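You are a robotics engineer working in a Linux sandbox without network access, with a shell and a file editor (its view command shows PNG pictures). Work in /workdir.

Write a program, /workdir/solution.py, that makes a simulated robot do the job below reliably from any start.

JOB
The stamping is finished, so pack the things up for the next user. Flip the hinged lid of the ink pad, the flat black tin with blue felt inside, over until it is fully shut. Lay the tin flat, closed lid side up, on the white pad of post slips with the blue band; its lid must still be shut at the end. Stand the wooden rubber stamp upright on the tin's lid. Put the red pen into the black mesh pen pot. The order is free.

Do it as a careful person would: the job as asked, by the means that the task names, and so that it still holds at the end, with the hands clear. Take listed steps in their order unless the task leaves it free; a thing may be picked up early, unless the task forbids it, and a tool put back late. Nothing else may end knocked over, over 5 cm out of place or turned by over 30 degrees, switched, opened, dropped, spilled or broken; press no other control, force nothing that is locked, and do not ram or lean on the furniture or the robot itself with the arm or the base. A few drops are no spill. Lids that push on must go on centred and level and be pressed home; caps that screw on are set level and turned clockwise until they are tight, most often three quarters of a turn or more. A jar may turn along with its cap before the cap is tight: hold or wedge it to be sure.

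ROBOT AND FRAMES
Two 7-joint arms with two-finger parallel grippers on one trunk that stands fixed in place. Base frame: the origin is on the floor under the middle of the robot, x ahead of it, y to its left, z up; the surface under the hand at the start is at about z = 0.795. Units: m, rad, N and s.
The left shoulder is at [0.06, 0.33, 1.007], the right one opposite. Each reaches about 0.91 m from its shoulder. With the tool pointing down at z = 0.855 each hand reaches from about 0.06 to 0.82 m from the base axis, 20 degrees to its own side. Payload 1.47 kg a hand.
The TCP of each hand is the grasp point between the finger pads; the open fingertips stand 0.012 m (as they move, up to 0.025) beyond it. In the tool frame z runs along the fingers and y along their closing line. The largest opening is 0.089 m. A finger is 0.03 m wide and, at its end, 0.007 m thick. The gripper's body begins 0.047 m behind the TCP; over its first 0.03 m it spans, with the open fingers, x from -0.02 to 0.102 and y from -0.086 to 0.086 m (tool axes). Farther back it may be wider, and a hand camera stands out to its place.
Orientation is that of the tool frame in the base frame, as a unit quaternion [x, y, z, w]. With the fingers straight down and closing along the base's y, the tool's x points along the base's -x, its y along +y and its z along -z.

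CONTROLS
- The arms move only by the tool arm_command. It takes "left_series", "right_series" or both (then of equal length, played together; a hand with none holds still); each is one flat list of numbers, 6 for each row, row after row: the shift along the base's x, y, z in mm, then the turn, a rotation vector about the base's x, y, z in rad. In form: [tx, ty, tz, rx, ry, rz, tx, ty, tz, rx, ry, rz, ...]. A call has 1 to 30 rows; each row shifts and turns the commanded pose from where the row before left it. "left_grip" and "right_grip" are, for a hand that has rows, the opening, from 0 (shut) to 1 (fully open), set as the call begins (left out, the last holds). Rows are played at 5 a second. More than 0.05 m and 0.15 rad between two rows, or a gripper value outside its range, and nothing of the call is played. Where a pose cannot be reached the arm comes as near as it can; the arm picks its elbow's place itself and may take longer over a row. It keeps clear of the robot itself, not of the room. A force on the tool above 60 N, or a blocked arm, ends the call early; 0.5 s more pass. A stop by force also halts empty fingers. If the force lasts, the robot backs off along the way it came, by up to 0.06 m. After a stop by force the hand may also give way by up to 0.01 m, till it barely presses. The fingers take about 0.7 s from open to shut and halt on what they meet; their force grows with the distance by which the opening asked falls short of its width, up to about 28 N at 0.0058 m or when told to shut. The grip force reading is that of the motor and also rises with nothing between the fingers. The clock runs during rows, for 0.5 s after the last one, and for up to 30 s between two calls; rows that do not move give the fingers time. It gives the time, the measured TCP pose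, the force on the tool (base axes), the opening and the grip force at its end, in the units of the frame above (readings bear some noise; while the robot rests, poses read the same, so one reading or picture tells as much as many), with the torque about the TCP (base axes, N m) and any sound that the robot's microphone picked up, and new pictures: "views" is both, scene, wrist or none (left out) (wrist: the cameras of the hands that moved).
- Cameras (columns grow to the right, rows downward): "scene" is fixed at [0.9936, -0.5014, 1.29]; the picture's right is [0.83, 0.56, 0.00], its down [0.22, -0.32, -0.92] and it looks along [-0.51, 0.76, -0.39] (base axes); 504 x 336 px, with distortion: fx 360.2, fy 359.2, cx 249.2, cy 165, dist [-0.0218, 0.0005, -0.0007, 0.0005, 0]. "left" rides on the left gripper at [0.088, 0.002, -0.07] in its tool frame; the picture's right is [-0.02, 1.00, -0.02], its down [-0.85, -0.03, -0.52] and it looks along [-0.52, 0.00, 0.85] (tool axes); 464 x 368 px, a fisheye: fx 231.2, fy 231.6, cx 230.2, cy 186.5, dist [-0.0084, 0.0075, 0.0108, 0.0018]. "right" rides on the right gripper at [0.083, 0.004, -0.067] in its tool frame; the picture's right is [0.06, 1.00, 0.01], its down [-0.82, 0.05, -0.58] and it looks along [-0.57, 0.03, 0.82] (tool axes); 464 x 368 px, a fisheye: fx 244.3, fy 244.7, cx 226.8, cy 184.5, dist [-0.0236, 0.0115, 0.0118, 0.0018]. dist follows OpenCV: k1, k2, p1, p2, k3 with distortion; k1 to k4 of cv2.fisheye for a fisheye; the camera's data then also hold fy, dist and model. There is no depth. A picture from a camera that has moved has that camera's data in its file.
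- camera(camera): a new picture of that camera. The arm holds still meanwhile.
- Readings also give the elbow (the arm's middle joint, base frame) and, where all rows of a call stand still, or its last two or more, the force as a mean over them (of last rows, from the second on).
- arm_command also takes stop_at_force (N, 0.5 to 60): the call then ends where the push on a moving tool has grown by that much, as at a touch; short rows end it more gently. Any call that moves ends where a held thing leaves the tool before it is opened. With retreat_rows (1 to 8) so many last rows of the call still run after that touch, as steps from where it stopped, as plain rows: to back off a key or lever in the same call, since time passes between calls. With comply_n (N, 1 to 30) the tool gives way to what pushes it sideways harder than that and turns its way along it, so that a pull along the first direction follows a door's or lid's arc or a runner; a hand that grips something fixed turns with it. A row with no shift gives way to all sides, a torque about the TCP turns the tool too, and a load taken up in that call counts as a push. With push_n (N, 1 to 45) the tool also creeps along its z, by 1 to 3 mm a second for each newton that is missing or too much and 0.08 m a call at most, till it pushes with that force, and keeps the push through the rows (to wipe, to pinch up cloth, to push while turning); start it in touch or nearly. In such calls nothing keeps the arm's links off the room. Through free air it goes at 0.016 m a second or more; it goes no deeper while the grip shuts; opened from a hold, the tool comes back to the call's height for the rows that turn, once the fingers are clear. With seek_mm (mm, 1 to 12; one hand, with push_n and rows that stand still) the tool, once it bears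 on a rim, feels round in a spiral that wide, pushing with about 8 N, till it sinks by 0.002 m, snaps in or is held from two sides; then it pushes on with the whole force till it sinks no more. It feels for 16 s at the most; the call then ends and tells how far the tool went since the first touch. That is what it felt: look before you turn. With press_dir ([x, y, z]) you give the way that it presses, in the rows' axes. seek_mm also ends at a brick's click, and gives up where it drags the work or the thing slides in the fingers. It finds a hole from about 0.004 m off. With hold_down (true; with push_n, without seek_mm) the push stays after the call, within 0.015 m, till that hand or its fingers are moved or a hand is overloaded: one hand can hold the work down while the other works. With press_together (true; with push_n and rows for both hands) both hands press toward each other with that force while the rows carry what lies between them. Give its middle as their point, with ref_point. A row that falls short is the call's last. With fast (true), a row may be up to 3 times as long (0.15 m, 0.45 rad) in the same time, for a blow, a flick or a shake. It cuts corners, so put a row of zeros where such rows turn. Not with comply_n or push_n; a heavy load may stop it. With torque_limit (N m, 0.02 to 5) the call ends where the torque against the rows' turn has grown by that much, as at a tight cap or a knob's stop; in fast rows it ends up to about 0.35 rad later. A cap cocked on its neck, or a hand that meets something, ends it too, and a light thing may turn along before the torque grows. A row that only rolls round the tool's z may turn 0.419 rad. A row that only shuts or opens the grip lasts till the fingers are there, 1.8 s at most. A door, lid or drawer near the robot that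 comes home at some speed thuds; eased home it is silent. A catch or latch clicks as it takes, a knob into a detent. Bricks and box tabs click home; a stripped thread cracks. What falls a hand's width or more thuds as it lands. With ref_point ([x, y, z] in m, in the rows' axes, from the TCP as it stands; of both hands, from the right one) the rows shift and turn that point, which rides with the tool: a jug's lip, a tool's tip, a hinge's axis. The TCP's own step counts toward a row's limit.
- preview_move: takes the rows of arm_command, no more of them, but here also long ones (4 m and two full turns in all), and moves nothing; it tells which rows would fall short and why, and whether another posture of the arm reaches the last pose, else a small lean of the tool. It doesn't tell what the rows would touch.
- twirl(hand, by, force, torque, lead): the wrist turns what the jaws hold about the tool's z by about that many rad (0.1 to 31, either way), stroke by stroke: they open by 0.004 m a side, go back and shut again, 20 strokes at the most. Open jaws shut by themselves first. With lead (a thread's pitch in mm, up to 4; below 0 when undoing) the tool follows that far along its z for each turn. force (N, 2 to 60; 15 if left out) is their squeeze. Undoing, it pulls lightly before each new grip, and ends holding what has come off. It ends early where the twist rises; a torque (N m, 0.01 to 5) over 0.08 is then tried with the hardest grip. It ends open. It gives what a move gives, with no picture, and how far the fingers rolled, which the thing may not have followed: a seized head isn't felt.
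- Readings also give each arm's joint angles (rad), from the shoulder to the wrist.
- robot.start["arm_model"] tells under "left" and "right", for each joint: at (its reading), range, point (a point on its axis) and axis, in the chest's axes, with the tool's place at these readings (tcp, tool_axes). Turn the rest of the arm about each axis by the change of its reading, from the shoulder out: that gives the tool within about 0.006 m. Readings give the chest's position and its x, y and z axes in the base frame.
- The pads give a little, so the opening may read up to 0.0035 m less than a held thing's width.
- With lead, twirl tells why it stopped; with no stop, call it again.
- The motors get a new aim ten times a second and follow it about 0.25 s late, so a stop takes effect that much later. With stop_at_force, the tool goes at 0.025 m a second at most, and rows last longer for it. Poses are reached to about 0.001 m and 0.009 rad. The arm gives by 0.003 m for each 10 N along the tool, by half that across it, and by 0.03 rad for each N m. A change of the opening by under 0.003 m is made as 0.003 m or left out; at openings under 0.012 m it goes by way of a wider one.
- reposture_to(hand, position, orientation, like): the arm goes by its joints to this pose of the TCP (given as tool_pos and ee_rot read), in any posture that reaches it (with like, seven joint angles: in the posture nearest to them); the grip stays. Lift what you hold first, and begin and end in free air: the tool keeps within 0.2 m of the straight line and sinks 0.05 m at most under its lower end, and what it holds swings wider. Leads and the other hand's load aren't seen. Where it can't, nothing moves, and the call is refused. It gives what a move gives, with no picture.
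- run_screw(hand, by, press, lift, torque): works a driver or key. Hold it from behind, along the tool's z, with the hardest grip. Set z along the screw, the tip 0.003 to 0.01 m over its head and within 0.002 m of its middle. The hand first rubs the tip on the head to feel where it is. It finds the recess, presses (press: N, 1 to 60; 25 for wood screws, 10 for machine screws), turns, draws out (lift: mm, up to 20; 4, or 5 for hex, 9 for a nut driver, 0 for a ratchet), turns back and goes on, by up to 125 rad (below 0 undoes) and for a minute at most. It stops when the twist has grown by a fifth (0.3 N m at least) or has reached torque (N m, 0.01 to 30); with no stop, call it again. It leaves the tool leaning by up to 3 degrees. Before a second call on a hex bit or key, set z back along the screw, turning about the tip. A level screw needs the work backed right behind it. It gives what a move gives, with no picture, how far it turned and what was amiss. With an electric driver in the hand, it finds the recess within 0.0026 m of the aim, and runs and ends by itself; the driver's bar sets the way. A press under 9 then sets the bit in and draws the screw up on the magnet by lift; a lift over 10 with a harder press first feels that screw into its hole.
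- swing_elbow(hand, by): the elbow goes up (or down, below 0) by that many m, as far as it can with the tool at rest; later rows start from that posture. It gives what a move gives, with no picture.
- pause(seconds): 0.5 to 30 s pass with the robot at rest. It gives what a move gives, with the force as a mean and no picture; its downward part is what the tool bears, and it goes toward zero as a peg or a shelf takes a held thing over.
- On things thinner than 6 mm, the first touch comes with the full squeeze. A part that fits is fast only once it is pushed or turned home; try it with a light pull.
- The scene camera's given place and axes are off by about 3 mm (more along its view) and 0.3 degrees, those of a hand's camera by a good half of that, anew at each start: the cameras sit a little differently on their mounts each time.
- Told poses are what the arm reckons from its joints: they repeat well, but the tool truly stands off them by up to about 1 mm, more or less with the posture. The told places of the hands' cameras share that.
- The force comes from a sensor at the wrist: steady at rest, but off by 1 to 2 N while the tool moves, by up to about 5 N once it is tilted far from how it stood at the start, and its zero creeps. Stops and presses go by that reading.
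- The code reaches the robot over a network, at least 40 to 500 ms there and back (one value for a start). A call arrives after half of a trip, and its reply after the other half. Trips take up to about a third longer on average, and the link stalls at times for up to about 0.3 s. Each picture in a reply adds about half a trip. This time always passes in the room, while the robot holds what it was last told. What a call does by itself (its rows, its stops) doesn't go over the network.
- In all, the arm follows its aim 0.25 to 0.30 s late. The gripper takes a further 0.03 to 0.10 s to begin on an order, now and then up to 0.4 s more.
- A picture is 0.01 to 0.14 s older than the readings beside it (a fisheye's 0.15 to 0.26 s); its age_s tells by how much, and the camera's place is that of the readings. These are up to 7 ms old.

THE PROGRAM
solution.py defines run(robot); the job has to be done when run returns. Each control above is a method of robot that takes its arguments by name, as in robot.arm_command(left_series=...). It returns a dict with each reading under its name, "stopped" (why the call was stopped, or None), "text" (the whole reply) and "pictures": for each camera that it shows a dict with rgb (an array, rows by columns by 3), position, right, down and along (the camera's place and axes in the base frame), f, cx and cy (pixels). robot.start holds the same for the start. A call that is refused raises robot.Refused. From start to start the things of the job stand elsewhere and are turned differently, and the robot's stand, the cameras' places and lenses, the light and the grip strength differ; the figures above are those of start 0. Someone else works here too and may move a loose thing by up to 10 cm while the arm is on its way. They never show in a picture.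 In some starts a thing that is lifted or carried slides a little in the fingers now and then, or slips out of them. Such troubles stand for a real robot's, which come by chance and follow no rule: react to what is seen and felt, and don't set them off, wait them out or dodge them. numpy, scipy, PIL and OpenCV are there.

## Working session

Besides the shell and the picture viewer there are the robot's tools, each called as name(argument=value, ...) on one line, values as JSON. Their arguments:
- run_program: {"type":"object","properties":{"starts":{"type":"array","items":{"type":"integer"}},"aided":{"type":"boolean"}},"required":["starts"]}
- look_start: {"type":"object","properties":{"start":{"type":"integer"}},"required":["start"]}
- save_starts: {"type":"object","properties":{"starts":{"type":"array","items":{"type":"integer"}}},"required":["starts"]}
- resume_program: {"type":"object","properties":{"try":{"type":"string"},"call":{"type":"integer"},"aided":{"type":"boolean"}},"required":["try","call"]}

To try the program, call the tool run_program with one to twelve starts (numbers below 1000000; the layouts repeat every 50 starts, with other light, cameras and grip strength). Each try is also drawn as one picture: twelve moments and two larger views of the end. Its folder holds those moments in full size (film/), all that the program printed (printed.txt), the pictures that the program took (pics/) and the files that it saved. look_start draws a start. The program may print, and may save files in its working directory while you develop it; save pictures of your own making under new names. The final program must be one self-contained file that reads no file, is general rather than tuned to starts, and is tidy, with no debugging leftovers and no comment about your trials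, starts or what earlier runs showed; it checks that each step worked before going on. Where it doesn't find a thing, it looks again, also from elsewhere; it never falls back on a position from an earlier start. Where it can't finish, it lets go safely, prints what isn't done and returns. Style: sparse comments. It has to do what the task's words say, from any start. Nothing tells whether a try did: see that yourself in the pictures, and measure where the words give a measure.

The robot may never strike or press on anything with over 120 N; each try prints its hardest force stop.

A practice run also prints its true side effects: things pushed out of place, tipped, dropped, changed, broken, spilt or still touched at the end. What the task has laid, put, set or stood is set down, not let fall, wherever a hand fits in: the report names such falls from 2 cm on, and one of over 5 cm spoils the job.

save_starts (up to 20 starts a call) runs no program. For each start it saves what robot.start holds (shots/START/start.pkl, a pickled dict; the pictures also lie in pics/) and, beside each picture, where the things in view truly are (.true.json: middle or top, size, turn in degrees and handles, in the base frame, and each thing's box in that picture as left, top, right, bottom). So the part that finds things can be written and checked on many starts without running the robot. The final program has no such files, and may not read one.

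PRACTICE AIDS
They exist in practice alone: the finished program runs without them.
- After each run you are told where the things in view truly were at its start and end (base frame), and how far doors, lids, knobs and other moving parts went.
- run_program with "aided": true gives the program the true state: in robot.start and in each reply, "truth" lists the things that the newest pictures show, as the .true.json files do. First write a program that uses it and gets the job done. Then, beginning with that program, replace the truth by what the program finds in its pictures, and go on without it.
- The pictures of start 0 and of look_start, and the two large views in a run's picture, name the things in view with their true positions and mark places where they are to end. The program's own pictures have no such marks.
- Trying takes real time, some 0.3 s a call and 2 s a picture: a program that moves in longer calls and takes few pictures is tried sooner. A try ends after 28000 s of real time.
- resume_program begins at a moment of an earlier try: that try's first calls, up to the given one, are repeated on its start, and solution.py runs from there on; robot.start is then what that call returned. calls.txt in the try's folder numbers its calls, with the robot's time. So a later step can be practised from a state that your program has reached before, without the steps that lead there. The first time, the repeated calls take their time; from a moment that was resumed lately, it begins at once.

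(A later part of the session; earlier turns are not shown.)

View /workdir/view/a.png

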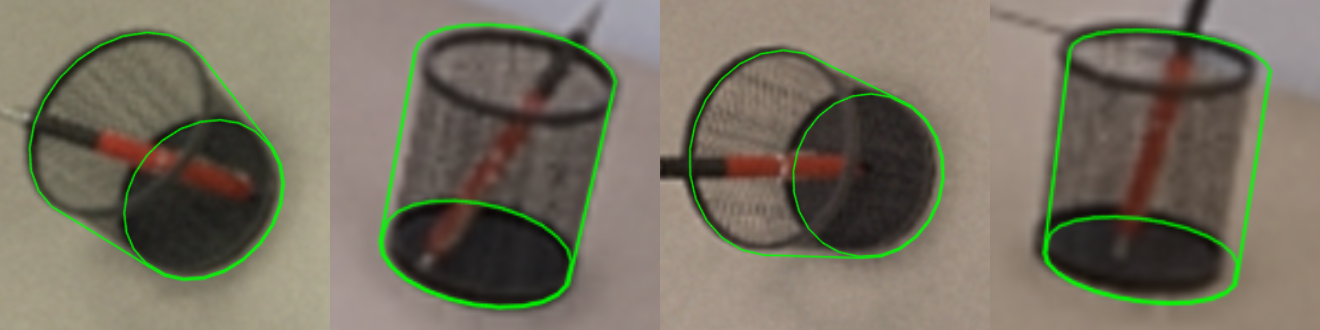

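```bash
cd /workdir && wc -l dev/p*.py dev/dbg.py && cat dev/build.sh && cat dev/p0_base.py dev/p1_things.py
```

```text
  105 dev/p0_base.py
  193 dev/p1_things.py
  172 dev/p2_view.py
  272 dev/p3_find.py
  151 dev/p4_robot.py
  120 dev/p5_desk.py
  282 dev/p6_plan.py
  429 dev/p7_job.py
   18 dev/pic.py
   58 dev/dbg.py
 1800 total
cd /workdir; cat dev/p[0-9]_*.py > solution.py; [ "$1" = final ] || cat dev/dbg.py >> solution.py; python3 -c "import ast;ast.parse(open('solution.py').read())"; wc -l solution.py
import copy
from contextlib import contextmanager, suppress
from dataclasses import dataclass, replace
from itertools import product

import cv2
import numpy as np
from scipy.spatial.transform import Rotation

UP = np.array([0.0, 0.0, 1.0])
TOOL_DOWN = np.diag([1.0, -1.0, -1.0])
TWO_WAYS = np.array([0.0, np.pi])
ALL_ROUND = np.arange(24) * np.pi / 12
STRAIGHT_ELBOW = 0.5


def unit(v):
    v = np.asarray(v, float)
    return v / np.maximum(np.linalg.norm(v, axis=-1, keepdims=True), 1e-12)


def wrap(angle, period=2 * np.pi):
    return (angle + period / 2) % period - period / 2


def rot(vector):
    return Rotation.from_rotvec(vector).as_matrix()


def rotvec(matrix):
    return Rotation.from_matrix(matrix).as_rotvec()


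def angle_between(frame, other):
    return np.linalg.norm(rotvec(frame @ other.T))


def heading(angle):
    return np.array([np.cos(angle), np.sin(angle), 0.0])


def tool_frame(yaw, pitch=0.0):
    """Fingers down, the camera towards yaw; pitch swings the fingertips that way too."""
    return rot(UP * yaw) @ rot([0.0, -pitch, 0.0]) @ TOOL_DOWN


def split_frame(frame):
    """A tool frame as a lean (rotation vector) applied after a yaw."""
    axis = np.cross(-UP, frame[:, 2])
    lean = unit(axis) * np.arctan2(np.linalg.norm(axis), -frame[2, 2])
    x = rot(-lean) @ frame[:, 0]
    return lean, np.arctan2(x[1], x[0])


class Chain:
    """Kinematics of one arm, for many postures at once."""

    def __init__(self, start, side):
        model = start["arm_model"][side]
        origin, axes = np.array(start["chest position"]), np.array(start["chest axes"])
        self.zero = np.array(model["at"])
        self.low, self.high = np.array(model["range"]).T
        self.low[3] = STRAIGHT_ELBOW
        self.points = np.array(model["point"]) @ axes + origin
        self.axes = unit(np.array(model["axis"]) @ axes)
        self.tcp = np.array(model["tcp"]) @ axes + origin
        self.frame = (np.array(model["tool_axes"]) @ axes).T
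        self.shoulder = self.points[0]
        self.sense = np.sign(self.axes[0, 2])

    def forward(self, q):
        turn = np.tile(np.eye(3), (len(q), 1, 1))
        shift = np.zeros((len(q), 3))
        points, axes = [], []
        for i in range(7):
            point = turn @ self.points[i] + shift
            points.append(point)
            axes.append(turn @ self.axes[i])
            turn = turn @ rot(np.outer(q[:, i] - self.zero[i], self.axes[i]))
            shift = point - turn @ self.points[i]
        return turn @ self.tcp + shift, turn @ self.frame, np.stack(points, 1), np.stack(axes, 1)

    def bearing(self, position):
        offset = position - self.shoulder
        return np.arctan2(offset[..., 1], offset[..., 0])

    def roll(self, position, frame):
        return wrap(split_frame(frame)[1] - self.bearing(position))

    def inverse(self, positions, frames):
        """Elbow-up postures, and which of them reach their pose."""
        q = np.tile([0.0, 0.4, 0.0, 1.4, 0.0, 0.8, 0.0], (len(positions), 1))
        q[:, 0] = self.sense * self.bearing(positions)
        q[:, 6] = [-self.sense * self.roll(p, f) for p, f in zip(positions, frames)]
        for step in range(45):
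            tcp, frame, points, axes = self.forward(q)
            error = np.hstack([positions - tcp, 0.25 * rotvec(frames @ frame.transpose(0, 2, 1))])
            jac = np.concatenate([np.cross(axes, tcp[:, None] - points), 0.25 * axes], 2).transpose(0, 2, 1)
            drift = -q * [0, 0, 0.3, 0, 0.05, 0, 0] * (step < 35)
            rest = error - np.einsum("nij,nj->ni", jac, drift)
            gain = np.linalg.solve(jac @ jac.transpose(0, 2, 1) + 1e-4 * np.eye(6), rest[..., None])
            change = drift + (jac.transpose(0, 2, 1) @ gain)[..., 0]
            change /= np.maximum(1.0, np.abs(change).max(1, keepdims=True) / 0.3)
            q = np.clip(q + change, self.low + 0.08, self.high - 0.08)
        return q, np.linalg.norm(error, axis=1) < 0.001


def ball_points(count):
    z = np.linspace(-1, 1, count)
    angle = np.arange(count) * np.pi * (3 - np.sqrt(5))
    return np.c_[np.sqrt(1 - z * z) * np.cos(angle), np.sqrt(1 - z * z) * np.sin(angle), z]


BOX = np.array([[x, y, z] for x in (-1, 1) for y in (-1, 1) for z in (-1, 1)], float)
DRUM = np.array([[np.cos(a), np.sin(a), z] for a in np.arange(24) * np.pi / 12 for z in (-1, 1)])
ROD = DRUM[:, ::-1]
PEAR = np.vstack([ball_points(120), DRUM[::4] * [0.5, 0.5, 1.55]])

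USUAL_SIZE = {
    "tin": (0.110, 0.072, 0.014),
    "pad": (0.148, 0.105, 0.009),
    "stamp": (0.062, 0.032, 0.078),
    "pen": (0.145, 0.0105, 0.0105),
    "pot": (0.080, 0.080, 0.098),
}
HINGE = np.array([0.0, 0.5, 0.56])
KNOB = np.array([0.0, 0.0, 0.795])
# Colour, shape, middle and half extents, as fractions of the thing's size, from the middle of its foot.
PARTS = {
    "tin": [("dark", BOX, (0, 0, 0.28), (0.5, 0.5, 0.28)),
            ("blue", BOX, (0, 0, 0.56), (0.46, 0.44, 0.0)),
            ("dark", BOX, (0, 0, 0.78), (0.5, 0.5, 0.22))],
    "pad": [("white", BOX, (0, -0.04, 1.0), (0.5, 0.46, 0.0)),
            ("band", BOX, (0, 0.46, 0.55), (0.5, 0.04, 0.45))],
    "stamp": [("wood", BOX, (0, 0, 0.17), (0.48, 0.42, 0.095)),
              ("wood", DRUM, (0, 0, 0.42), (0.125, 0.24, 0.15)),
              ("wood", PEAR, KNOB, (0.245, 0.475, 0.195))],
    "pen": [("red", ROD, (-0.14, 0, 0.5), (0.3, 0.5, 0.5)),
            ("dark", ROD, (0.28, 0, 0.5), (0.12, 0.5, 0.5))],
    "pot": [("mesh", DRUM, (0, 0, 0.5), (0.5, 0.5, 0.5)),
            ("dark", DRUM, (0, 0, 0.03), (0.49, 0.49, 0.03))],
}


@dataclass
class Thing:
    kind: str
    position: np.ndarray
    frame: np.ndarray
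    size: np.ndarray
    lid: float = 0.0
    score: float = 0.0

    def at(self, fractions):
        return self.position + (np.asarray(fractions) * self.size) @ self.frame.T

    @property
    def middle(self):
        return self.at([0, 0, 0.5])

    @property
    def yaw(self):
        return np.arctan2(self.frame[1, 0], self.frame[0, 0])

    @property
    def upright(self):
        return self.frame[2, 2] > 0.95

    @property
    def bottom(self):
        return self.corners()[:, 2].min()

    @property
    def top(self):
        return self.corners()[:, 2].max()

    def local(self, points):
        return (points - self.position) @ self.frame

    def on_lid(self, fractions):
        arm = (np.asarray(fractions) - HINGE) * self.size
        return self.at(HINGE) + arm @ (self.frame @ rot([-self.lid, 0, 0])).T

    def parts(self):
        """Colour and corner points of each convex part."""
        out = []
        for index, (colour, shape, middle, half) in enumerate(PARTS[self.kind]):
            place = self.on_lid if (self.kind, index) == ("tin", 2) else self.at
            out.append((colour, place(shape * half + middle)))
        return out

    def corners(self):
        if self.kind == "stamp":
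            return np.vstack([self.at(BOX * [0.5, 0.5, 0.15] + [0, 0, 0.15]), self.parts()[2][1][::6]])
        box = self.at(BOX * 0.5 + UP * 0.5)
        return np.vstack([box, self.parts()[2][1]]) if self.kind == "tin" else box

    def skin(self):
        """Points all over the thing's box."""
        steps = [np.linspace(-0.5, 0.5, 2 + int(length / 0.012)) for length in self.size]
        return self.at(np.array(list(product(*steps))) + UP * 0.5)

    def distance(self, points):
        """How far points lie outside the thing."""
        local = self.local(points)
        if self.kind == "pot":
            wall = np.abs(np.linalg.norm(local[..., :2], axis=-1) - self.size[0] / 2 + 0.002) - 0.002
            return np.hypot(np.maximum(wall, 0), np.maximum(local[..., 2] - self.size[2], 0))
        gap = box_distance(local - UP * self.size[2] / 2, self.size / 2)
        if self.kind == "tin":
            lid = (points - self.on_lid([0, 0, 0.78])) @ self.frame @ rot([-self.lid, 0, 0])
            gap = np.minimum(gap, box_distance(lid, self.size * [0.5, 0.5, 0.22]))
        return gap

    def covers(self, point, margin=0.0):
        return bool((np.abs(self.local(point)[:2]) < self.size[:2] / 2 + margin).all())

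    def resting(self, spot, frame, height):
        """The same thing turned to frame, its middle over spot, its lowest point at height."""
        thing = replace(self, frame=frame)
        shift = np.r_[spot[:2] - thing.middle[:2], height - thing.bottom]
        return replace(thing, position=thing.position + shift)


def box_distance(local, half):
    outside = np.abs(local) - half
    return np.linalg.norm(np.maximum(outside, 0), axis=-1) + np.minimum(outside.max(-1), 0)


def placed(thing, position, frame):
    """A thing that is given in some frame, seen from outside that frame."""
    return replace(thing, position=position + frame @ thing.position, frame=frame @ thing.frame)


def seen_from(thing, position, frame):
    return placed(thing, -frame.T @ position, frame.T)


def tool_pose(load, thing):
    """Where the tool is when its load lies like thing."""
    frame = thing.frame @ load.frame.T
    return thing.position - frame @ load.position, frame


def moved_by(thing, other):
    return np.linalg.norm(replace(thing, size=other.size).corners() - other.corners(), axis=1).max()


def usual(kind):
    return Thing(kind, np.zeros(3), np.eye(3), np.array(USUAL_SIZE[kind]))


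def fingertip(opening):
    """How far the fingertips stand beyond the TCP: they swing on links as they shut."""
    return np.sqrt(0.055 ** 2 - (opening / 2 - 0.009) ** 2) - 0.030


def finger_spheres(opening):
    tip, inner = fingertip(opening), opening / 2
    one = [(x, inner + 0.0035, tip - back, 0.005)
           for x in (-0.011, -0.004, 0.004, 0.011) for back in (0.004, 0.011, 0.018)]
    one += [(x, inner + 0.007, tip - back, 0.009) for x in (-0.009, 0.0, 0.009) for back in (0.026, 0.036)]
    return np.vstack([one, np.array(one) * [1, -1, 1, 1]])


def palm_spheres(opening):
    tip, inner = fingertip(opening), opening / 2
    one = [(x, y, z, 0.013) for x in (-0.008, 0.008)
           for y, z in ((inner + 0.012, tip - 0.047), (inner + 0.028, tip - 0.061), (inner / 2 + 0.05, -0.072),
                        (inner / 2 + 0.016, tip / 2 - 0.061))]
    one += [(0.0, y, -0.070, 0.024) for y in (0.01, 0.032)]
    one += [(0.0, 0.018, z, 0.039) for z in (-0.09, -0.115, -0.14)]
    return np.vstack([one, np.array(one) * [1, -1, 1, 1]])


def hand_spheres(opening):
    """Middles and radii, in the tool frame, of spheres that cover the hand; the fingers come first."""
    camera = [(0.092, 0, -0.080, 0.028), (0.062, 0, -0.118, 0.018)]
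    wrist = [(0, 0, z, 0.048) for z in (-0.17, -0.21, -0.25)]
    return np.vstack([finger_spheres(opening), palm_spheres(opening), camera, wrist])


FINGER_SPHERES = len(finger_spheres(0.0))


def arm_spheres(joints):
    """Spheres along the upper arm, forearm and wrist, for joint points of many postures."""
    out = []
    for a, b, count, radius in ((1, 2, 4, 0.065), (3, 5, 7, 0.062)):
        for share in np.linspace(1, 0, count, endpoint=a != 1):
            middle = joints[:, a] + share * (joints[:, b] - joints[:, a])
            out.append(np.c_[middle, np.full(len(joints), radius)])
    return np.stack(out, 1)


def place_spheres(spheres, positions, frames):
    middles = np.einsum("nij,sj->nsi", frames, spheres[:, :3]) + positions[:, None]
    return np.concatenate([middles, np.broadcast_to(spheres[:, 3:], middles.shape[:2] + (1,))], 2)
```

```bash
cd /workdir && cat dev/p2_view.py dev/p3_find.py
```

```text
def ramp(value, low, high):
    return np.clip((value - low) / (high - low), 0.0, 1.0)


def grid(xs, ys, z):
    x, y = np.meshgrid(xs, ys, indexing="ij")
    return np.stack([x, y, np.full_like(x, z)], -1)


def hull_order(flat):
    return cv2.convexHull((flat * 1000).astype(np.float32), returnPoints=False)[:, 0]


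def hull_of(flat):
    return flat[hull_order(flat)]


def side_normals(hull):
    return unit((np.roll(hull, -1, 0) - hull)[:, ::-1] * [1, -1])


def outside_hull(points, hull):
    normals = side_normals(hull)
    return (points @ normals.T - (hull * normals).sum(1)).max(-1)


def border_mix(hull, spacing):
    """Evenly spaced points round a hull, as weights on its corners, and the side that each lies on."""
    lengths = np.linalg.norm(np.roll(hull, -1, 0) - hull, axis=1)
    ends = np.cumsum(lengths)
    along = np.arange(min(spacing, ends[-1]) / 2, ends[-1], spacing)
    side = np.searchsorted(ends, along)
    share = ((ends[side] - along) / lengths[side])[:, None]
    corners = np.eye(len(hull))
    return share * corners[side] + (1 - share) * np.roll(corners, -1, 0)[side], side


def border_points(hull, spacing):
    return border_mix(hull, spacing)[0] @ hull


# Weights on red, green and blue that rise on entering a part of that colour.
CONTRAST = {
    "dark": (-0.5, -0.5, 0.0),
    "mesh": (-0.6, -0.6, 0.0),
    "band": (-0.8, -0.4, 0.3),
    "white": (0.7, 0.7, 0.7),
    "wood": (1.0, 0.0, -1.2),
    "red": (0.9, -1.0, -0.2),
}
# Tints that make up for shade on the slips and for blur on their narrow band.
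ALLOWANCE = {"white": 1.25, "band": np.array([0.95, 1.0, 1.05])}


def likeness(colour, rgb):
    """From 0 to 1, for colours given relative to the desk's."""
    r, g, b = np.moveaxis(np.log(rgb + 0.05) - np.log(1.05), -1, 0)
    if colour == "dark":
        return ramp(-np.maximum(r, g), 0.25, 0.65)
    if colour == "mesh":
        return ramp(-np.maximum(r, b), 0.1, 0.35)
    if colour == "blue":
        return ramp(b - (2 * r + g) / 3, 0.2, 0.5) * ramp(b, -1.6, -1.2)
    if colour == "band":
        return ramp(b - r, 0.0, 0.15) * ramp(-r, 0.05, 0.25) * ramp(b, -1.1, -0.8)
    if colour == "white":
        return ramp(np.minimum(r, b), -0.02, 0.2)
    if colour == "wood":
        return ramp(r - b, 0.18, 0.38) * ramp(r - g, 0.06, 0.16) * ramp(g - b, 0.02, 0.12)
    return ramp(r - g, 0.14, 0.34) * ramp(r - 2 * g + b, 0.1, 0.28)


class View:
    """A picture with its camera, its colours taken relative to the desk's, and the robot masked out."""

    def __init__(self, picture, spheres, desk):
        self.position = np.array(picture["position"], float)
        self.axes = np.array([picture["right"], picture["down"], picture["along"]], float)
        self.focal = np.array([picture["f"], picture.get("fy", picture["f"])])
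        self.centre = np.array([picture["cx"], picture["cy"]])
        self.fisheye = picture.get("model") == "fisheye"
        self.lens = np.r_[picture.get("dist", []), np.zeros(5)]
        rgb = cv2.GaussianBlur(np.asarray(picture["rgb"], np.float32), (0, 0), 0.6)
        self.image = np.dstack([rgb, self.open_pixels(rgb, spheres)])
        self.image[..., :3] /= self.desk_colour(desk)

    def open_pixels(self, rgb, spheres):
        mask = np.ones(rgb.shape[:2], np.uint8)
        if self.fisheye:
            rows, columns = np.indices(mask.shape)
            rim = np.hypot(columns - self.centre[0], rows - self.centre[1]) > 0.9 * self.focal[0]
            mask[cv2.dilate((rim & (rgb.max(2) < 6)).astype(np.uint8), np.ones((9, 9))) > 0] = 0
        for sphere in spheres:
            ray = sphere[:3] - self.position
            if ray @ self.axes[2] > 0 and np.linalg.norm(ray) > sphere[3] + 0.004:
                spread = np.tan(np.arcsin((sphere[3] + 0.002) / np.linalg.norm(ray)))
                circle = self.position + unit(ray) + spread * DRUM[::2, :2] @ self.across(sphere[:3])
                cv2.fillPoly(mask, [np.clip(self.project(circle), -3000, 3000).round().astype(np.int32)], 0)
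        return mask.astype(np.float32)

    def desk_colour(self, desk):
        points = grid(np.arange(0.3, 0.9, 0.01), np.arange(-0.8, 0.6, 0.01), desk).reshape(-1, 3)
        rgb, seen = self.sample(points)
        if seen.sum() < 30:
            return np.maximum(np.median(self.image[..., :3], (0, 1)), 1)
        rgb, points = rgb[seen], points[seen]
        weight = np.linalg.norm(points - self.position, axis=1) ** -2
        weight *= np.exp(-((points[:, 0] - 0.65) / 0.25) ** 2 - ((points[:, 1] + 0.1) / 0.5) ** 2)
        weight *= rgb.sum(1) >= 0.6 * np.percentile(rgb.sum(1), 70)
        return np.maximum([np.quantile(c, 0.5, weights=weight, method="inverted_cdf") for c in rgb.T], 1)

    def without(self, things):
        """This view with the given things masked out too."""
        view = copy.copy(self)
        mask = self.image[..., 3].copy()
        for thing in things:
            for _, points in thing.parts():
                flat = self.flatten(points, thing.middle)
                grown = flat[:, None] + DRUM[::6, :2] * (0.002 + self.mount_error(thing.middle))
                border = border_points(hull_of(grown.reshape(-1, 2)), 0.004)
                pixels = self.project(thing.middle + border @ self.across(thing.middle))
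                cv2.fillPoly(mask, [np.clip(pixels, -3000, 3000).round().astype(np.int32)], 0)
        view.image = np.dstack([self.image[..., :3], mask])
        return view

    def seen_from(self, position, frame):
        view = copy.copy(self)
        view.position, view.axes = (self.position - position) @ frame, self.axes @ frame
        return view

    def project(self, points):
        local = (points - self.position) @ self.axes.T
        k = self.lens
        if self.fisheye:
            off = np.maximum(np.hypot(local[..., 0], local[..., 1]), 1e-9)
            angle = np.minimum(np.arctan2(off, local[..., 2]), 1.45)
            a2 = angle * angle
            bent = angle * (1 + a2 * (k[0] + a2 * (k[1] + a2 * (k[2] + a2 * k[3]))))
            flat = local[..., :2] * (np.maximum(bent, 0.85 * angle) / off)[..., None]
        else:
            x, y = np.moveaxis(local[..., :2] / np.maximum(local[..., 2:], 1e-3), -1, 0)
            r2 = np.minimum(x * x + y * y, 1.2)
            gain = 1 + r2 * (k[0] + r2 * (k[1] + r2 * k[4]))
            flat = np.stack([x * gain + 2 * k[2] * x * y + k[3] * (r2 + 2 * x * x),
                             y * gain + 2 * k[3] * x * y + k[2] * (r2 + 2 * y * y)], -1)
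        return flat * self.focal + self.centre

    def sample(self, points):
        """The colour at each point, and whether the picture shows it."""
        pixels = np.clip(self.project(points), -9, 9999).astype(np.float32)
        values = cv2.remap(self.image, pixels.reshape(len(pixels), -1, 2), None, cv2.INTER_LINEAR)
        values = values.reshape(points.shape[:-1] + (4,))
        return values[..., :3], values[..., 3] > 0.99

    def across(self, point):
        """Two axes square to the line of sight to point."""
        ray = unit(point - self.position)
        first = unit(self.axes[0] - ray * (self.axes[0] @ ray))
        return np.array([first, np.cross(ray, first)])

    def flatten(self, points, middle):
        """Points as seen on the plane through middle that faces the camera."""
        sight, rays = middle - self.position, points - self.position
        return rays @ self.across(middle).T * (sight @ sight / np.maximum(rays @ sight, 1e-4))[:, None]

    def pixel_size(self, point):
        return np.linalg.norm(point - self.position) / self.focal[0]

    def mount_error(self, point):
        return (0.003 + 0.005 * np.linalg.norm(point - self.position)) * (0.55 if self.fisheye else 1.0)


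def spread(shift=0.02, rise=0.001, tilt=0.0, yaw=0.3, scale=0.08, shape=0.02, lid=0.3):
    """How far a fit may stray from its first guess, for each thing that it may alter."""
    return np.array([shift, shift, rise, tilt, tilt, yaw, scale, shape, shape, shape, lid])


def altered(thing, change, pivot):
    size, turn = thing.size * np.exp(change[6] + change[7:10]), rot(change[3:6])
    if thing.kind == "pot":
        size[1] = size[0]
    return replace(thing, position=pivot + turn @ (thing.position - pivot) + change[:3], frame=turn @ thing.frame,
                   size=size, lid=thing.lid + change[10] * (thing.lid > 0.2))


def outline(thing, view, middle):
    """Points of the thing's outline, as weights on its corners, with their normals and contrasts."""
    parts = [(colour, view.flatten(points, middle)) for colour, points in thing.parts()]
    orders = [hull_order(flat) for _, flat in parts]
    starts = np.cumsum([0] + [len(flat) for _, flat in parts])
    pixel = view.pixel_size(middle)
    mixes, normals, contrasts = [], [], []
    for index, (colour, flat) in enumerate(parts):
        if colour == "blue":
            continue
        hull = flat[orders[index]]
        weights, side = border_mix(hull, max(0.003, 1.5 * pixel))
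        beside = weights @ hull + pixel * side_normals(hull)[side]
        keep = np.ones(len(side), bool)
        for other, (other_colour, other_flat) in enumerate(parts):
            if other != index and (other_colour == colour or colour == "band"):
                keep &= outside_hull(beside, other_flat[orders[other]]) > 0.7 * pixel
        mix = np.zeros((keep.sum(), starts[-1]))
        mix[:, starts[index] + orders[index]] = weights[keep]
        mixes.append(mix)
        normals.append(side_normals(hull)[side[keep]])
        contrasts.append(np.tile(CONTRAST[colour], (keep.sum(), 1)))
    return np.vstack(mixes), np.vstack(normals), np.vstack(contrasts)


def find_edges(view, middle, points, normals, contrasts, reach):
    """For outline points: how far out the picture's edge lies, how clear it is, and whether it is in sight."""
    pixel = view.pixel_size(middle)
    step = max(pixel / 2, 0.0003)
    count = int(max(reach, 2.5 * pixel) / step)
    offsets = np.arange(-count - 3, count + 4) * step
    flat = points[:, None] + offsets[:, None] * normals[:, None]
    rgb, seen = view.sample(middle + flat @ view.across(middle))
    profile = np.einsum("ntc,nc->nt", np.minimum(rgb, 1.8), contrasts)
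    response = (profile[:, :-6] - profile[:, 6:]) * (seen[:, :-6] & seen[:, 6:])
    offsets = offsets[3:-3]
    peaks = response * (response >= np.roll(response, 1, 1)) * (response >= np.roll(response, -1, 1))
    best = (peaks * np.exp(-0.7 * (offsets / offsets[-1]) ** 2))[:, 1:-1].argmax(1) + 1
    rows = np.arange(len(best))
    before, peak, after = (response[rows, best + k] for k in (-1, 0, 1))
    fine = np.clip((after - before) / np.maximum(4 * peak - 2 * before - 2 * after, 1e-6), -0.5, 0.5)
    in_sight = seen[:, count:count + 7].all(1)
    return offsets[best] + fine * step, ramp(peaks[rows, best], 0.05, 0.14) * in_sight, in_sight


def paint(thing, view, middle, cell, half):
    """Masks of the thing's colours on a grid that faces the camera."""
    labels = np.zeros((2 * half + 1, 2 * half + 1), np.uint8)
    colours = list(dict.fromkeys(part[0] for part in PARTS[thing.kind]))
    for colour, points in thing.parts():
        hull = hull_of(view.flatten(points, middle)) / cell + half
        cv2.fillConvexPoly(labels, (hull * 16).round().astype(np.int32), colours.index(colour) + 1, shift=4)
    return {colour: (labels == index + 1).astype(np.uint8) for index, colour in enumerate(colours)}


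def patch(view, middle, cell, half, offset=0.0):
    steps = np.arange(-half, half + 1) * cell
    return view.sample(middle + (np.stack(np.meshgrid(steps, steps), -1) + offset) @ view.across(middle))


def view_weight(view, point):
    return 0.002 / (view.pixel_size(point) + 0.001)


def colour_tally(thing, view, offset):
    """For each of the thing's colours: how much of it shows where it should, and how much could."""
    cell, half = 0.0015, int(thing.size.max() / 0.0015)
    rgb, seen = patch(view, thing.middle, cell, half, offset)
    tally = []
    for colour, mask in paint(thing, view, thing.middle, cell, half).items():
        inside = rgb[(cv2.erode(mask, np.ones((3, 3))) > 0) & seen] * ALLOWANCE.get(colour, 1.0)
        tally.append([likeness(colour, inside).sum(), len(inside)])
    return view_weight(view, thing.middle) ** 2 * np.array(tally)


def fit(guess, views, freedom, reach=0.012, pivot=None):
    """Pulls the guess's outline onto the edges in the pictures; the result's score tells how well it fits."""
    middle, count = guess.middle, len(freedom)
    pivot = guess.position if pivot is None else pivot
    views = [view for view in views if patch(view, middle, guess.size.max() / 10, 5)[1].mean() > 0.08]
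    if not views:
        return replace(guess, score=0.0)
    errors = np.array([view.mount_error(middle) for view in views])
    state = np.zeros(count + 2 * len(views))
    for share in (1.0, 1.0, 0.7, 0.5, 0.35, 0.25, 0.25):
        thing = altered(guess, state[:count] * freedom, pivot)
        nudged = [altered(guess, (state[:count] + 0.01 * nudge) * freedom, pivot) for nudge in np.eye(count)]
        corners = [np.vstack([points for _, points in each.parts()]) for each in [thing] + nudged]
        offsets = state[count:].reshape(-1, 2) * errors[:, None]
        matrix, pull = np.eye(len(state)), -state
        agreed, sighted = np.zeros((2, len(views)))
        for index, view in enumerate(views):
            mix, normals, contrasts = outline(thing, view, middle)
            points = np.array([mix @ view.flatten(each, middle) for each in corners]) + offsets[index]
            gap, clear, in_sight = find_edges(view, middle, points[0], normals, contrasts,
                                              share * (reach + errors[index]))
            jac = np.zeros((len(gap), len(state)))
            jac[:, :count] = ((points[1:] - points[0]) * normals).sum(2).T / 0.01
            jac[:, count + 2 * index:count + 2 * index + 2] = normals * errors[index]
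            noise = 0.0007 + 0.6 * view.pixel_size(middle)
            weight = clear / (1 + (gap / max(noise, 0.5 * share * reach)) ** 2) ** 2 / noise ** 2
            matrix += jac.T @ (jac * weight[:, None])
            pull += jac.T @ (gap * weight)
            agreed[index] = view_weight(view, middle) * (clear * ramp(-np.abs(gap), -2 * noise, -noise)).mean()
            sighted[index] = view_weight(view, middle) * in_sight.mean()
        state += np.linalg.solve(matrix, pull)
    thing = altered(guess, state[:count] * freedom, pivot)
    colours = np.array([colour_tally(thing, view, offset) for view, offset in zip(views, offsets)])

    def score(chosen):
        good, total = (colours[chosen].sum(0) + [7.0, 10.0]).T
        return agreed[chosen].sum() / (sighted[chosen].sum() + 0.08) * ramp((good / total).min(), 0.1, 0.55)

    # Furniture may hide a thing from the scene camera, so the hands' cameras count on their own too.
    from_above = np.array([view.fisheye for view in views])
    best = max(score(slice(None)), 0.9 * score(from_above))
    return replace(thing, score=float(best * ramp(-np.abs(state[2:]).max(), -7.0, -3.5)))


def match(shapes, views, spot, radius):
    """The few of these shapes that best match the pictures when slid about near spot, in their places."""
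    cell, kind = 0.003, shapes[0].kind
    middle = spot + UP * np.mean([shape.middle[2] for shape in shapes])
    half = int(max(np.linalg.norm(shape.corners() + spot - middle, axis=1).max() for shape in shapes) / cell) + 7
    slide = int(radius / cell)
    steps = np.arange(-slide, slide + 1) * cell
    shifts = grid(steps, steps, 0.0).reshape(-1, 3)
    shifts = shifts[np.linalg.norm(shifts, axis=1) <= slide * cell]
    scores = np.zeros((len(shapes), len(shifts)))
    for view in views:
        rgb, seen = patch(view, middle, cell, half + slide)
        if seen.mean() < 0.1:
            continue
        if kind == "pad":
            rgb = rgb / np.clip(np.median(rgb[seen], 0), 0.8, 1.25)
        maps = {part[0]: ((likeness(part[0], rgb) - 0.5) * seen).astype(np.float32) for part in PARTS[kind]}
        columns, rows = (shifts @ view.across(middle).T / cell + slide).round().astype(int).T
        for index, shape in enumerate(shapes):
            masks = paint(replace(shape, position=shape.position + spot), view, middle, cell, half)
            for colour, mask in masks.items():
                if colour == "mesh" or (kind, colour) == ("tin", "dark"):
                    mask = sum(masks.values())
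                ring = cv2.dilate(mask, np.ones((7, 7))) - mask
                if mask.sum() > 4:
                    kernel = (mask / mask.sum() - ring / ring.sum()).astype(np.float32)
                    response = cv2.matchTemplate(maps[colour], kernel, cv2.TM_CCORR)[rows, columns]
                    scores[index] += view_weight(view, middle) * min(1, mask.sum() / 100) * (response - 0.25)
    best = np.argsort(-scores.max(1))[:3]
    return [replace(shapes[i], position=shapes[i].position + spot + shifts[scores[i].argmax()], score=scores[i].max())
            for i in best]


AREA_X, AREA_Y = np.arange(0.1, 1.06, 0.005), np.arange(-0.95, 0.85, 0.005)
# Colours that give a thing away, each with its height, the radius of its blob and how much it may count.
BLOBS = {
    "tin": [("dark", 0.01, 0.035, 1.0), ("blue", 0.01, 0.03, 1.0)],
    "pad": [("white", 0.009, 0.045, 0.25), ("band", 0.009, 0.06, 0.03)],
    "stamp": [("wood", 0.02, 0.015, 1.0), ("wood", 0.06, 0.015, 1.0)],
    "pen": [("red", 0.005, 0.015, 1.0)],
    "pot": [("dark", 0.005, 0.03, 1.0), ("mesh", 0.07, 0.03, 1.0)],
}


def blob_spots(kind, views, desk, count, centres, reach):
    """The likeliest spots for a thing within reach of any of the centres."""
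    response = 0.0
    for colour, height, radius, most in BLOBS[kind]:
        points = grid(AREA_X, AREA_Y, desk + height)
        total, weights = 0.0, 0.2
        for view in views:
            rgb, seen = view.sample(points)
            weight = seen / np.linalg.norm(points - view.position, axis=-1)
            total, weights = total + weight * likeness(colour, rgb), weights + weight
        inner, outer = (cv2.GaussianBlur(total / weights, (0, 0), k * radius / 0.005) for k in (0.6, 1.5))
        response = response + np.minimum(inner - outer, most)
    response *= np.any([np.linalg.norm(points[..., :2] - centre[:2], axis=-1) < reach for centre in centres], 0)
    spots = []
    while len(spots) < count and response.max() > 0.015:
        spots.append(points.reshape(-1, 3)[response.argmax()] * [1, 1, 0])
        response[np.linalg.norm(points[..., :2] - spots[-1][:2], axis=-1) < 0.07] = 0
    return spots


def desk_height(views):
    """The height of the plane on which the pictures agree best."""
    def agreement(height):
        points = grid(AREA_X[30:-20], AREA_Y[30:-40], height)
        details = []
        for view in views:
            rgb, seen = view.sample(points)
            shade = np.log(rgb + 0.2)
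            shade = np.dstack([shade[..., 1], 3 * (shade[..., 0] - shade[..., 2])])
            detail = cv2.GaussianBlur(shade, (0, 0), 1.0) - cv2.GaussianBlur(shade, (0, 0), 3.0)
            details.append(np.tanh(4 * detail) * cv2.erode(seen.astype(np.uint8), np.ones((9, 9)))[..., None])
        return (sum(details) ** 2).sum() - sum((detail ** 2).sum() for detail in details)

    rough = max(np.arange(0.58, 0.93, 0.01), key=agreement)
    return max(rough + np.arange(-0.008, 0.009, 0.002), key=agreement)


def turned(thing, count):
    return [thing.resting(np.zeros(3), rot(UP * yaw) @ thing.frame, 0.0)
            for yaw in np.arange(count) * 2 * np.pi / count]


def resting_shapes(thing):
    """The ways in which a thing may rest on a level surface."""
    thing = replace(thing, frame=np.eye(3))
    if thing.kind == "tin":
        return [shape for lid in (0.0, 1.25, 1.6, 2.1, 3.1) for shape in turned(replace(thing, lid=lid), 24)]
    if thing.kind == "stamp":
        frames = (np.eye(3), rot([np.pi / 2, 0, 0]), rot([0, np.pi / 2 + 0.33, 0]))
        return [shape for frame in frames for shape in turned(replace(thing, frame=frame), 20)][10:]
    return turned(thing, {"pad": 36, "pen": 48, "pot": 1}[thing.kind])


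def search(model, views, spots, support, freedom):
    """The best fit of the model near any of the spots; support gives the height there, freedom a guess's."""
    shapes = resting_shapes(model) if spots else []
    radius = 0.03 if model.kind in ("stamp", "pot") else 0.055
    guesses = [guess for spot in spots for guess in match(shapes, views, spot + UP * support(spot), radius)]
    guesses = sorted(guesses, key=lambda guess: -guess.score)[:9]
    guesses = [guess.resting(guess.middle, guess.frame, support(guess.middle)) for guess in guesses]
    fits = [fit(guess, views, freedom(guess)) for guess in guesses]
    return max(fits, key=lambda thing: thing.score, default=replace(model, score=0.0))


def leaning_pen(pen, pot, views):
    """The pen's likeliest pose inside the pot; it scores where pictures from two sides show red along it."""
    rim = pot.at(DRUM[1::2] * [0.42, 0.42, 1.0])
    feet = pot.at(np.vstack([DRUM[1::4] * [0.4, 0.4, 0.03], DRUM[1::8] * [0.2, 0.2, 0.03], UP * 0.03]))
    feet, tops = np.repeat(feet, len(rim), 0), np.tile(rim, (len(feet), 1))
    axes = unit(tops - feet)
    points = feet[:, None] + axes[:, None] * np.linspace(0.06, 0.94, 24)[:, None] * pen.size[0]
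    shares = [np.zeros(len(feet))] * 2
    for view in views:
        width = 1 + 2 * round(view.mount_error(pot.middle) / view.pixel_size(pot.middle))
        red = cv2.dilate(likeness("red", view.image[..., :3]) * view.image[..., 3], np.ones((width, width)))
        shares.append(cv2.remap(red, view.project(points).astype(np.float32), None, cv2.INTER_LINEAR).mean(1))
    second, first = np.sort(shares, 0)[-2:]
    best = (first + 2 * second).argmax()
    score = 0.5 * ramp(first[best], 0.1, 0.3) + 0.5 * ramp(second[best], 0.1, 0.3)
    frame = rot(UP * np.arctan2(axes[best, 1], axes[best, 0])) @ rot([0, -np.arcsin(axes[best, 2]), 0])
    return replace(pen.resting(points[best].mean(0), frame, feet[best, 2]), score=float(score))


def fit_load(load, views):
    """The best fit of a thing that may have slid or swung between the fingers; all in the tool's frame."""
    wobble = 0.04 if load.kind == "stamp" else 0.01
    freedom = np.array([0.004, 0.0005, 0.003, wobble, 0.1, wobble, 0.01, 0.01, 0.01, 0.01, 0.0])
    best = replace(load, score=0.0)
    swings = [(0.0, swing) for swing in (0.0, 0.15, -0.15, 0.3, -0.3, 0.5, -0.5, 0.7, -0.7)]
    for slide, swing in swings + [(slide, 0.0) for slide in (0.015, -0.015, 0.03, -0.03, 0.045, -0.045)]:
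        found = fit(placed(load, np.array([slide, 0, 0]), rot([0, swing, 0])), views, freedom, pivot=np.zeros(3))
        if found.score > best.score + 0.1 * bool(slide or swing):
            best = found
    return best
```

```bash
cd /workdir && cat dev/p4_robot.py dev/p5_desk.py
```

```text
FULL_OPENING = 0.089
FINGER_HALF_WIDTH = 0.015


class Setback(Exception):
    """A step didn't work out; look again before going on."""


class Slip(Setback):
    """The load has left the fingers."""


class Stuck(Setback):
    """No move is possible with the things lying as they do."""


class Hand:
    def __init__(self, rig, side):
        self.rig, self.side = rig, side
        self.chain = Chain(rig.robot.start, side)
        self.outward = np.sign(self.chain.shoulder[1])
        self.position, self.frame = self.measured()
        self.load = None

    def reading(self, name):
        return self.rig.readings[f"{self.side}_{name}"]

    def measured(self):
        return np.array(self.reading("tool_pos")), Rotation.from_quat(self.reading("ee_rot")).as_matrix()

    @property
    def opening(self):
        return self.reading("gripper_width")

    def empty(self):
        return self.opening < 0.4 * self.load.size[1]

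    def held(self):
        return placed(self.load, self.position, self.frame)

    def spheres(self):
        position, frame = self.measured()
        joints = self.chain.forward(np.array([self.reading("joint angles")]))[2]
        return np.vstack([place_spheres(hand_spheres(self.opening), position[None], frame[None])[0],
                          arm_spheres(joints)[0]])

    def play(self, poses, opening=None, **options):
        """Goes through the poses, one a row; tells why it stopped short, if it did."""
        if opening is not None:
            options[f"{self.side}_grip"] = min(opening / FULL_OPENING, 1.0)
        for first in range(0, len(poses), 30):
            series = []
            aim = self.position, self.frame
            for position, frame in poses[first:first + 30]:
                series += np.r_[(position - aim[0]) * 1000, rotvec(frame @ aim[1].T)].tolist()
                aim = position, frame
            stopped = self.rig.call("arm_command", **{f"{self.side}_series": series}, **options)["stopped"]
            position, frame = self.measured()
            miss = np.linalg.norm(position - aim[0]) + 0.1 * angle_between(frame, aim[1])
            self.position, self.frame = (position, frame) if stopped or miss > 0.01 else aim
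            if self.load is not None and (self.empty() or "left the tool" in str(stopped)):
                raise Slip(f"the {self.load.kind} slipped out of the fingers")
            if stopped or miss > 0.01:
                return stopped or "it fell short"
        return None

    def line(self, position, frame=None, step=0.02):
        frame = self.frame if frame is None else frame
        return subdivided([(self.position, self.frame), (position, frame)], step)

    def move(self, poses, opening=None):
        stopped = self.play(poses, opening)
        if stopped:
            raise Setback(f"the {self.side} hand was held up: {stopped}")

    def rise(self, by, step=0.02):
        self.move(self.line(self.position + UP * by, step=step))

    def feel(self, position, force, step):
        """Goes towards position; tells whether it met something on the way."""
        stopped = self.play(self.line(position, step=step), stop_at_force=force)
        if stopped and "force" not in stopped:
            raise Setback(f"the {self.side} hand was held up: {stopped}")
        return bool(stopped)

    def touch(self, position, margin):
        """Comes down gently to a touch expected at position; gives how much higher it came, or None."""
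        if self.position[2] > position[2] + margin + 0.002:
            self.feel(position + UP * margin, 4.0, 0.004)
        for _ in range(4):
            before = self.position[2]
            if not self.feel(position - UP * margin, 3.0, 0.0012):
                return None
            if before - self.position[2] < 0.001:
                break
        return self.position[2] - position[2]

    def press(self, force):
        """Pushes down on what the fingers touch, as far as the arm gives under that force."""
        self.play(self.line(self.position - UP * (0.006 + 0.0009 * force), step=0.0016), stop_at_force=force)

    def grip(self, opening):
        self.play([(self.position, self.frame)], opening)

    def reposture(self, position, frame):
        """Goes to a pose in free air, taking up the elbow-up posture that the plans count on."""
        posture = self.chain.inverse(position[None], frame[None])[0][0]
        self.rig.call("reposture_to", hand=self.side, position=position.tolist(),
                      orientation=Rotation.from_matrix(frame).as_quat().tolist(), like=posture.tolist())
        self.position, self.frame = self.measured()


class Rig:
    """The robot with its two hands, its latest readings and what it has heard."""

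    def __init__(self, robot):
        self.robot, self.readings, self.heard = robot, robot.start, ""
        self.hands = [Hand(self, "right"), Hand(self, "left")]

    def call(self, control, **arguments):
        try:
            self.readings = getattr(self.robot, control)(**arguments)
        except self.robot.Refused as refusal:
            raise Setback(f"{control} was refused: {refusal}") from refusal
        self.heard += str(self.readings.get("heard", ""))
        return self.readings

    def other(self, hand):
        return self.hands[1 - self.hands.index(hand)]

    def views(self, desk):
        spheres = np.vstack([hand.spheres() for hand in self.hands])
        return [View(picture, spheres, desk) for picture in self.readings["pictures"].values()]

    def look(self, hands, desk, scene=False):
        self.call("arm_command", views="both" if scene else "wrist",
                  **{f"{hand.side}_series": [0.0] * 6 for hand in hands})
        return self.views(desk)


def subdivided(poses, step):
    """Rows along the poses that are no longer than step and turn as gently."""
    rows = []
    for (start, start_frame), (end, end_frame) in zip(poses, poses[1:]):
        turn = rotvec(end_frame @ start_frame.T)
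        count = max(np.ceil(np.linalg.norm(end - start) / step), np.ceil(np.linalg.norm(turn) / 0.13), 1)
        rows += [(start + share * (end - start), rot(share * turn) @ start_frame)
                 for share in np.arange(1, count + 1) / count]
    return rows


LIKELY, SURE, PLAIN = 0.45, 0.68, 0.85


def lookup(chart, points):
    """Values of a chart of the desk under the points."""
    rows = np.clip(((points[..., 0] - AREA_X[0]) / 0.005).round().astype(int), 0, len(AREA_X) - 1)
    columns = np.clip(((points[..., 1] - AREA_Y[0]) / 0.005).round().astype(int), 0, len(AREA_Y) - 1)
    return chart[rows, columns]


def depth_inside(mask):
    inside, outside = (cv2.distanceTransform(part.astype(np.uint8), cv2.DIST_L2, 5) for part in (mask, ~mask))
    return (inside - outside) * 0.005


class Desk:
    """What is known of the desk and of the things on it."""

    def __init__(self, height, shoulders):
        self.height, self.height_error = height, 0.008
        self.shoulders = shoulders
        self.things, self.sizes = {}, {}
        self.bare = np.zeros((len(AREA_X), len(AREA_Y)), bool)
        self.room = None

    def bearers(self, kind):
        """The flat things on which a thing of this kind might lie."""
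        kinds = {"tin": ["pad"], "stamp": ["pad", "tin"], "pen": ["pad", "tin"]}.get(kind, [])
        return [self.things[kind] for kind in kinds if kind in self.things]

    def support(self, kind, spot):
        return max((thing.at(UP)[2] for thing in self.bearers(kind) if thing.covers(spot)), default=self.height)

    def riders(self, base):
        return [thing for thing in self.things.values()
                if thing.middle[2] > base.at(UP)[2] and base.covers(thing.middle, 0.01)]

    def freedom(self, thing, shift, yaw):
        """How freely a thing is fitted: over the edge of another it may lie aslant, and a known size stays."""
        aslant = any(len({base.covers(point, 0.003) for point in thing.skin()}) > 1
                     and not base.covers(thing.middle, -0.015) for base in self.bearers(thing.kind))
        sizes = {"scale": 0.015, "shape": 0.01} if thing.kind in self.sizes else {}
        return spread(shift, max(self.height_error, 0.004 * aslant), 0.08 * aslant, yaw, **sizes)

    def find(self, kind, views, anywhere=False):
        """Looks for a thing where it was, then round about or anywhere."""
        known = self.things.get(kind)
        best = replace(usual(kind), size=self.sizes.get(kind, usual(kind).size))
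        model, spots, covered = best, [], False
        if known:
            covered = bool(self.riders(known))
            views = [view.without(self.riders(known)) for view in views]
            best = fit(known, views, self.freedom(known, 0.006, 0.1))
            if best.score < SURE:
                spots = [known.middle * [1, 1, 0]] + blob_spots(kind, views, self.height, 3, [known.middle], 0.16)
        if anywhere and not covered and best.score < PLAIN:
            spots += blob_spots(kind, views, self.height, 6, self.shoulders, 0.97)
        found = search(model, views, spots, lambda spot: self.support(kind, spot),
                       lambda thing: self.freedom(thing, 0.02, 0.3))
        if found.score > max(best.score + 0.05, LIKELY):
            best = found
        elif covered and kind == "pad" and best.score < SURE:
            best = replace(known, score=SURE)
        if known and kind == "tin" and best.lid < 0.2 and abs(wrap(best.yaw - known.yaw)) > np.pi / 2:
            best = replace(best, frame=best.frame @ rot(UP * np.pi))
        return replace(best, size=self.sizes.get(kind, best.size))

    def follow(self, kind, views):
        """Brings a thing's place up to date; gives how far it had moved."""
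        thing = self.find(kind, views)
        if thing.score < LIKELY:
            raise Setback(f"the {kind} can't be made out where it was")
        moved = moved_by(thing, self.things[kind])
        self.things[kind] = thing
        return moved

    def survey(self, views, scores):
        """Takes over the place of each thing that these pictures show better than its score so far."""
        for kind in 2 * ["stamp", "tin", "pad", "pot", "pen"]:
            if scores[kind] >= SURE:
                continue
            thing = self.find(kind, views, anywhere=True)
            if kind == "pen" and thing.score < SURE and "pot" in self.things:
                thing = max(thing, leaning_pen(thing, self.things["pot"], views), key=lambda pen: pen.score)
            if thing.score >= max(LIKELY, scores[kind]):
                self.things[kind], scores[kind] = thing, thing.score
            if thing.score >= SURE and self.height_error < 0.002:
                self.sizes.setdefault(kind, thing.size)

    def set_height(self, height, error):
        for kind, thing in self.things.items():
            self.things[kind] = thing.resting(thing.middle, thing.frame, height)
        self.height, self.height_error = height, error

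    def chart(self, views):
        """Notes where the desk is bare, and how much room a hand has to whatever else stands about."""
        points = grid(AREA_X, AREA_Y, self.height)
        for view in views:
            rgb, seen = view.sample(points)
            shade = cv2.GaussianBlur(np.log(rgb + 0.01), (0, 0), 1.0)
            ripple = cv2.morphologyEx(shade, cv2.MORPH_GRADIENT, np.ones((3, 3))).max(2)
            tint = np.abs(shade[..., 0] - shade[..., 2])
            plain = seen & (ripple < 0.08) & (tint < 0.2) & (np.abs(shade[..., 1]) < 0.35)
            _, labels, stats, _ = cv2.connectedComponentsWithStats(plain.astype(np.uint8), connectivity=4)
            if len(stats) > 1:
                self.bare |= labels == 1 + stats[1:, cv2.CC_STAT_AREA].argmax()
        corners = np.array([thing.middle for thing in self.things.values()] + self.shoulders)[:, :2]
        self.room = depth_inside(self.bare | (outside_hull(points[..., :2], hull_of(corners)) < 0.09))

    def free_spots(self, radius, but=None):
        """Spots among the things where the desk is bare all round."""
        points = grid(AREA_X[::6], AREA_Y[::6], self.height).reshape(-1, 3)
        corners = np.array([thing.middle for thing in self.things.values()])[:, :2]
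        free = lookup(depth_inside(self.bare), points) > radius
        free &= outside_hull(points[:, :2], hull_of((corners[:, None] + DRUM[::6, :2] * 0.12).reshape(-1, 2))) < 0
        for kind, thing in self.things.items():
            free &= (kind == but) | (thing.distance(points) > radius + 0.03)
        return points[free]
```

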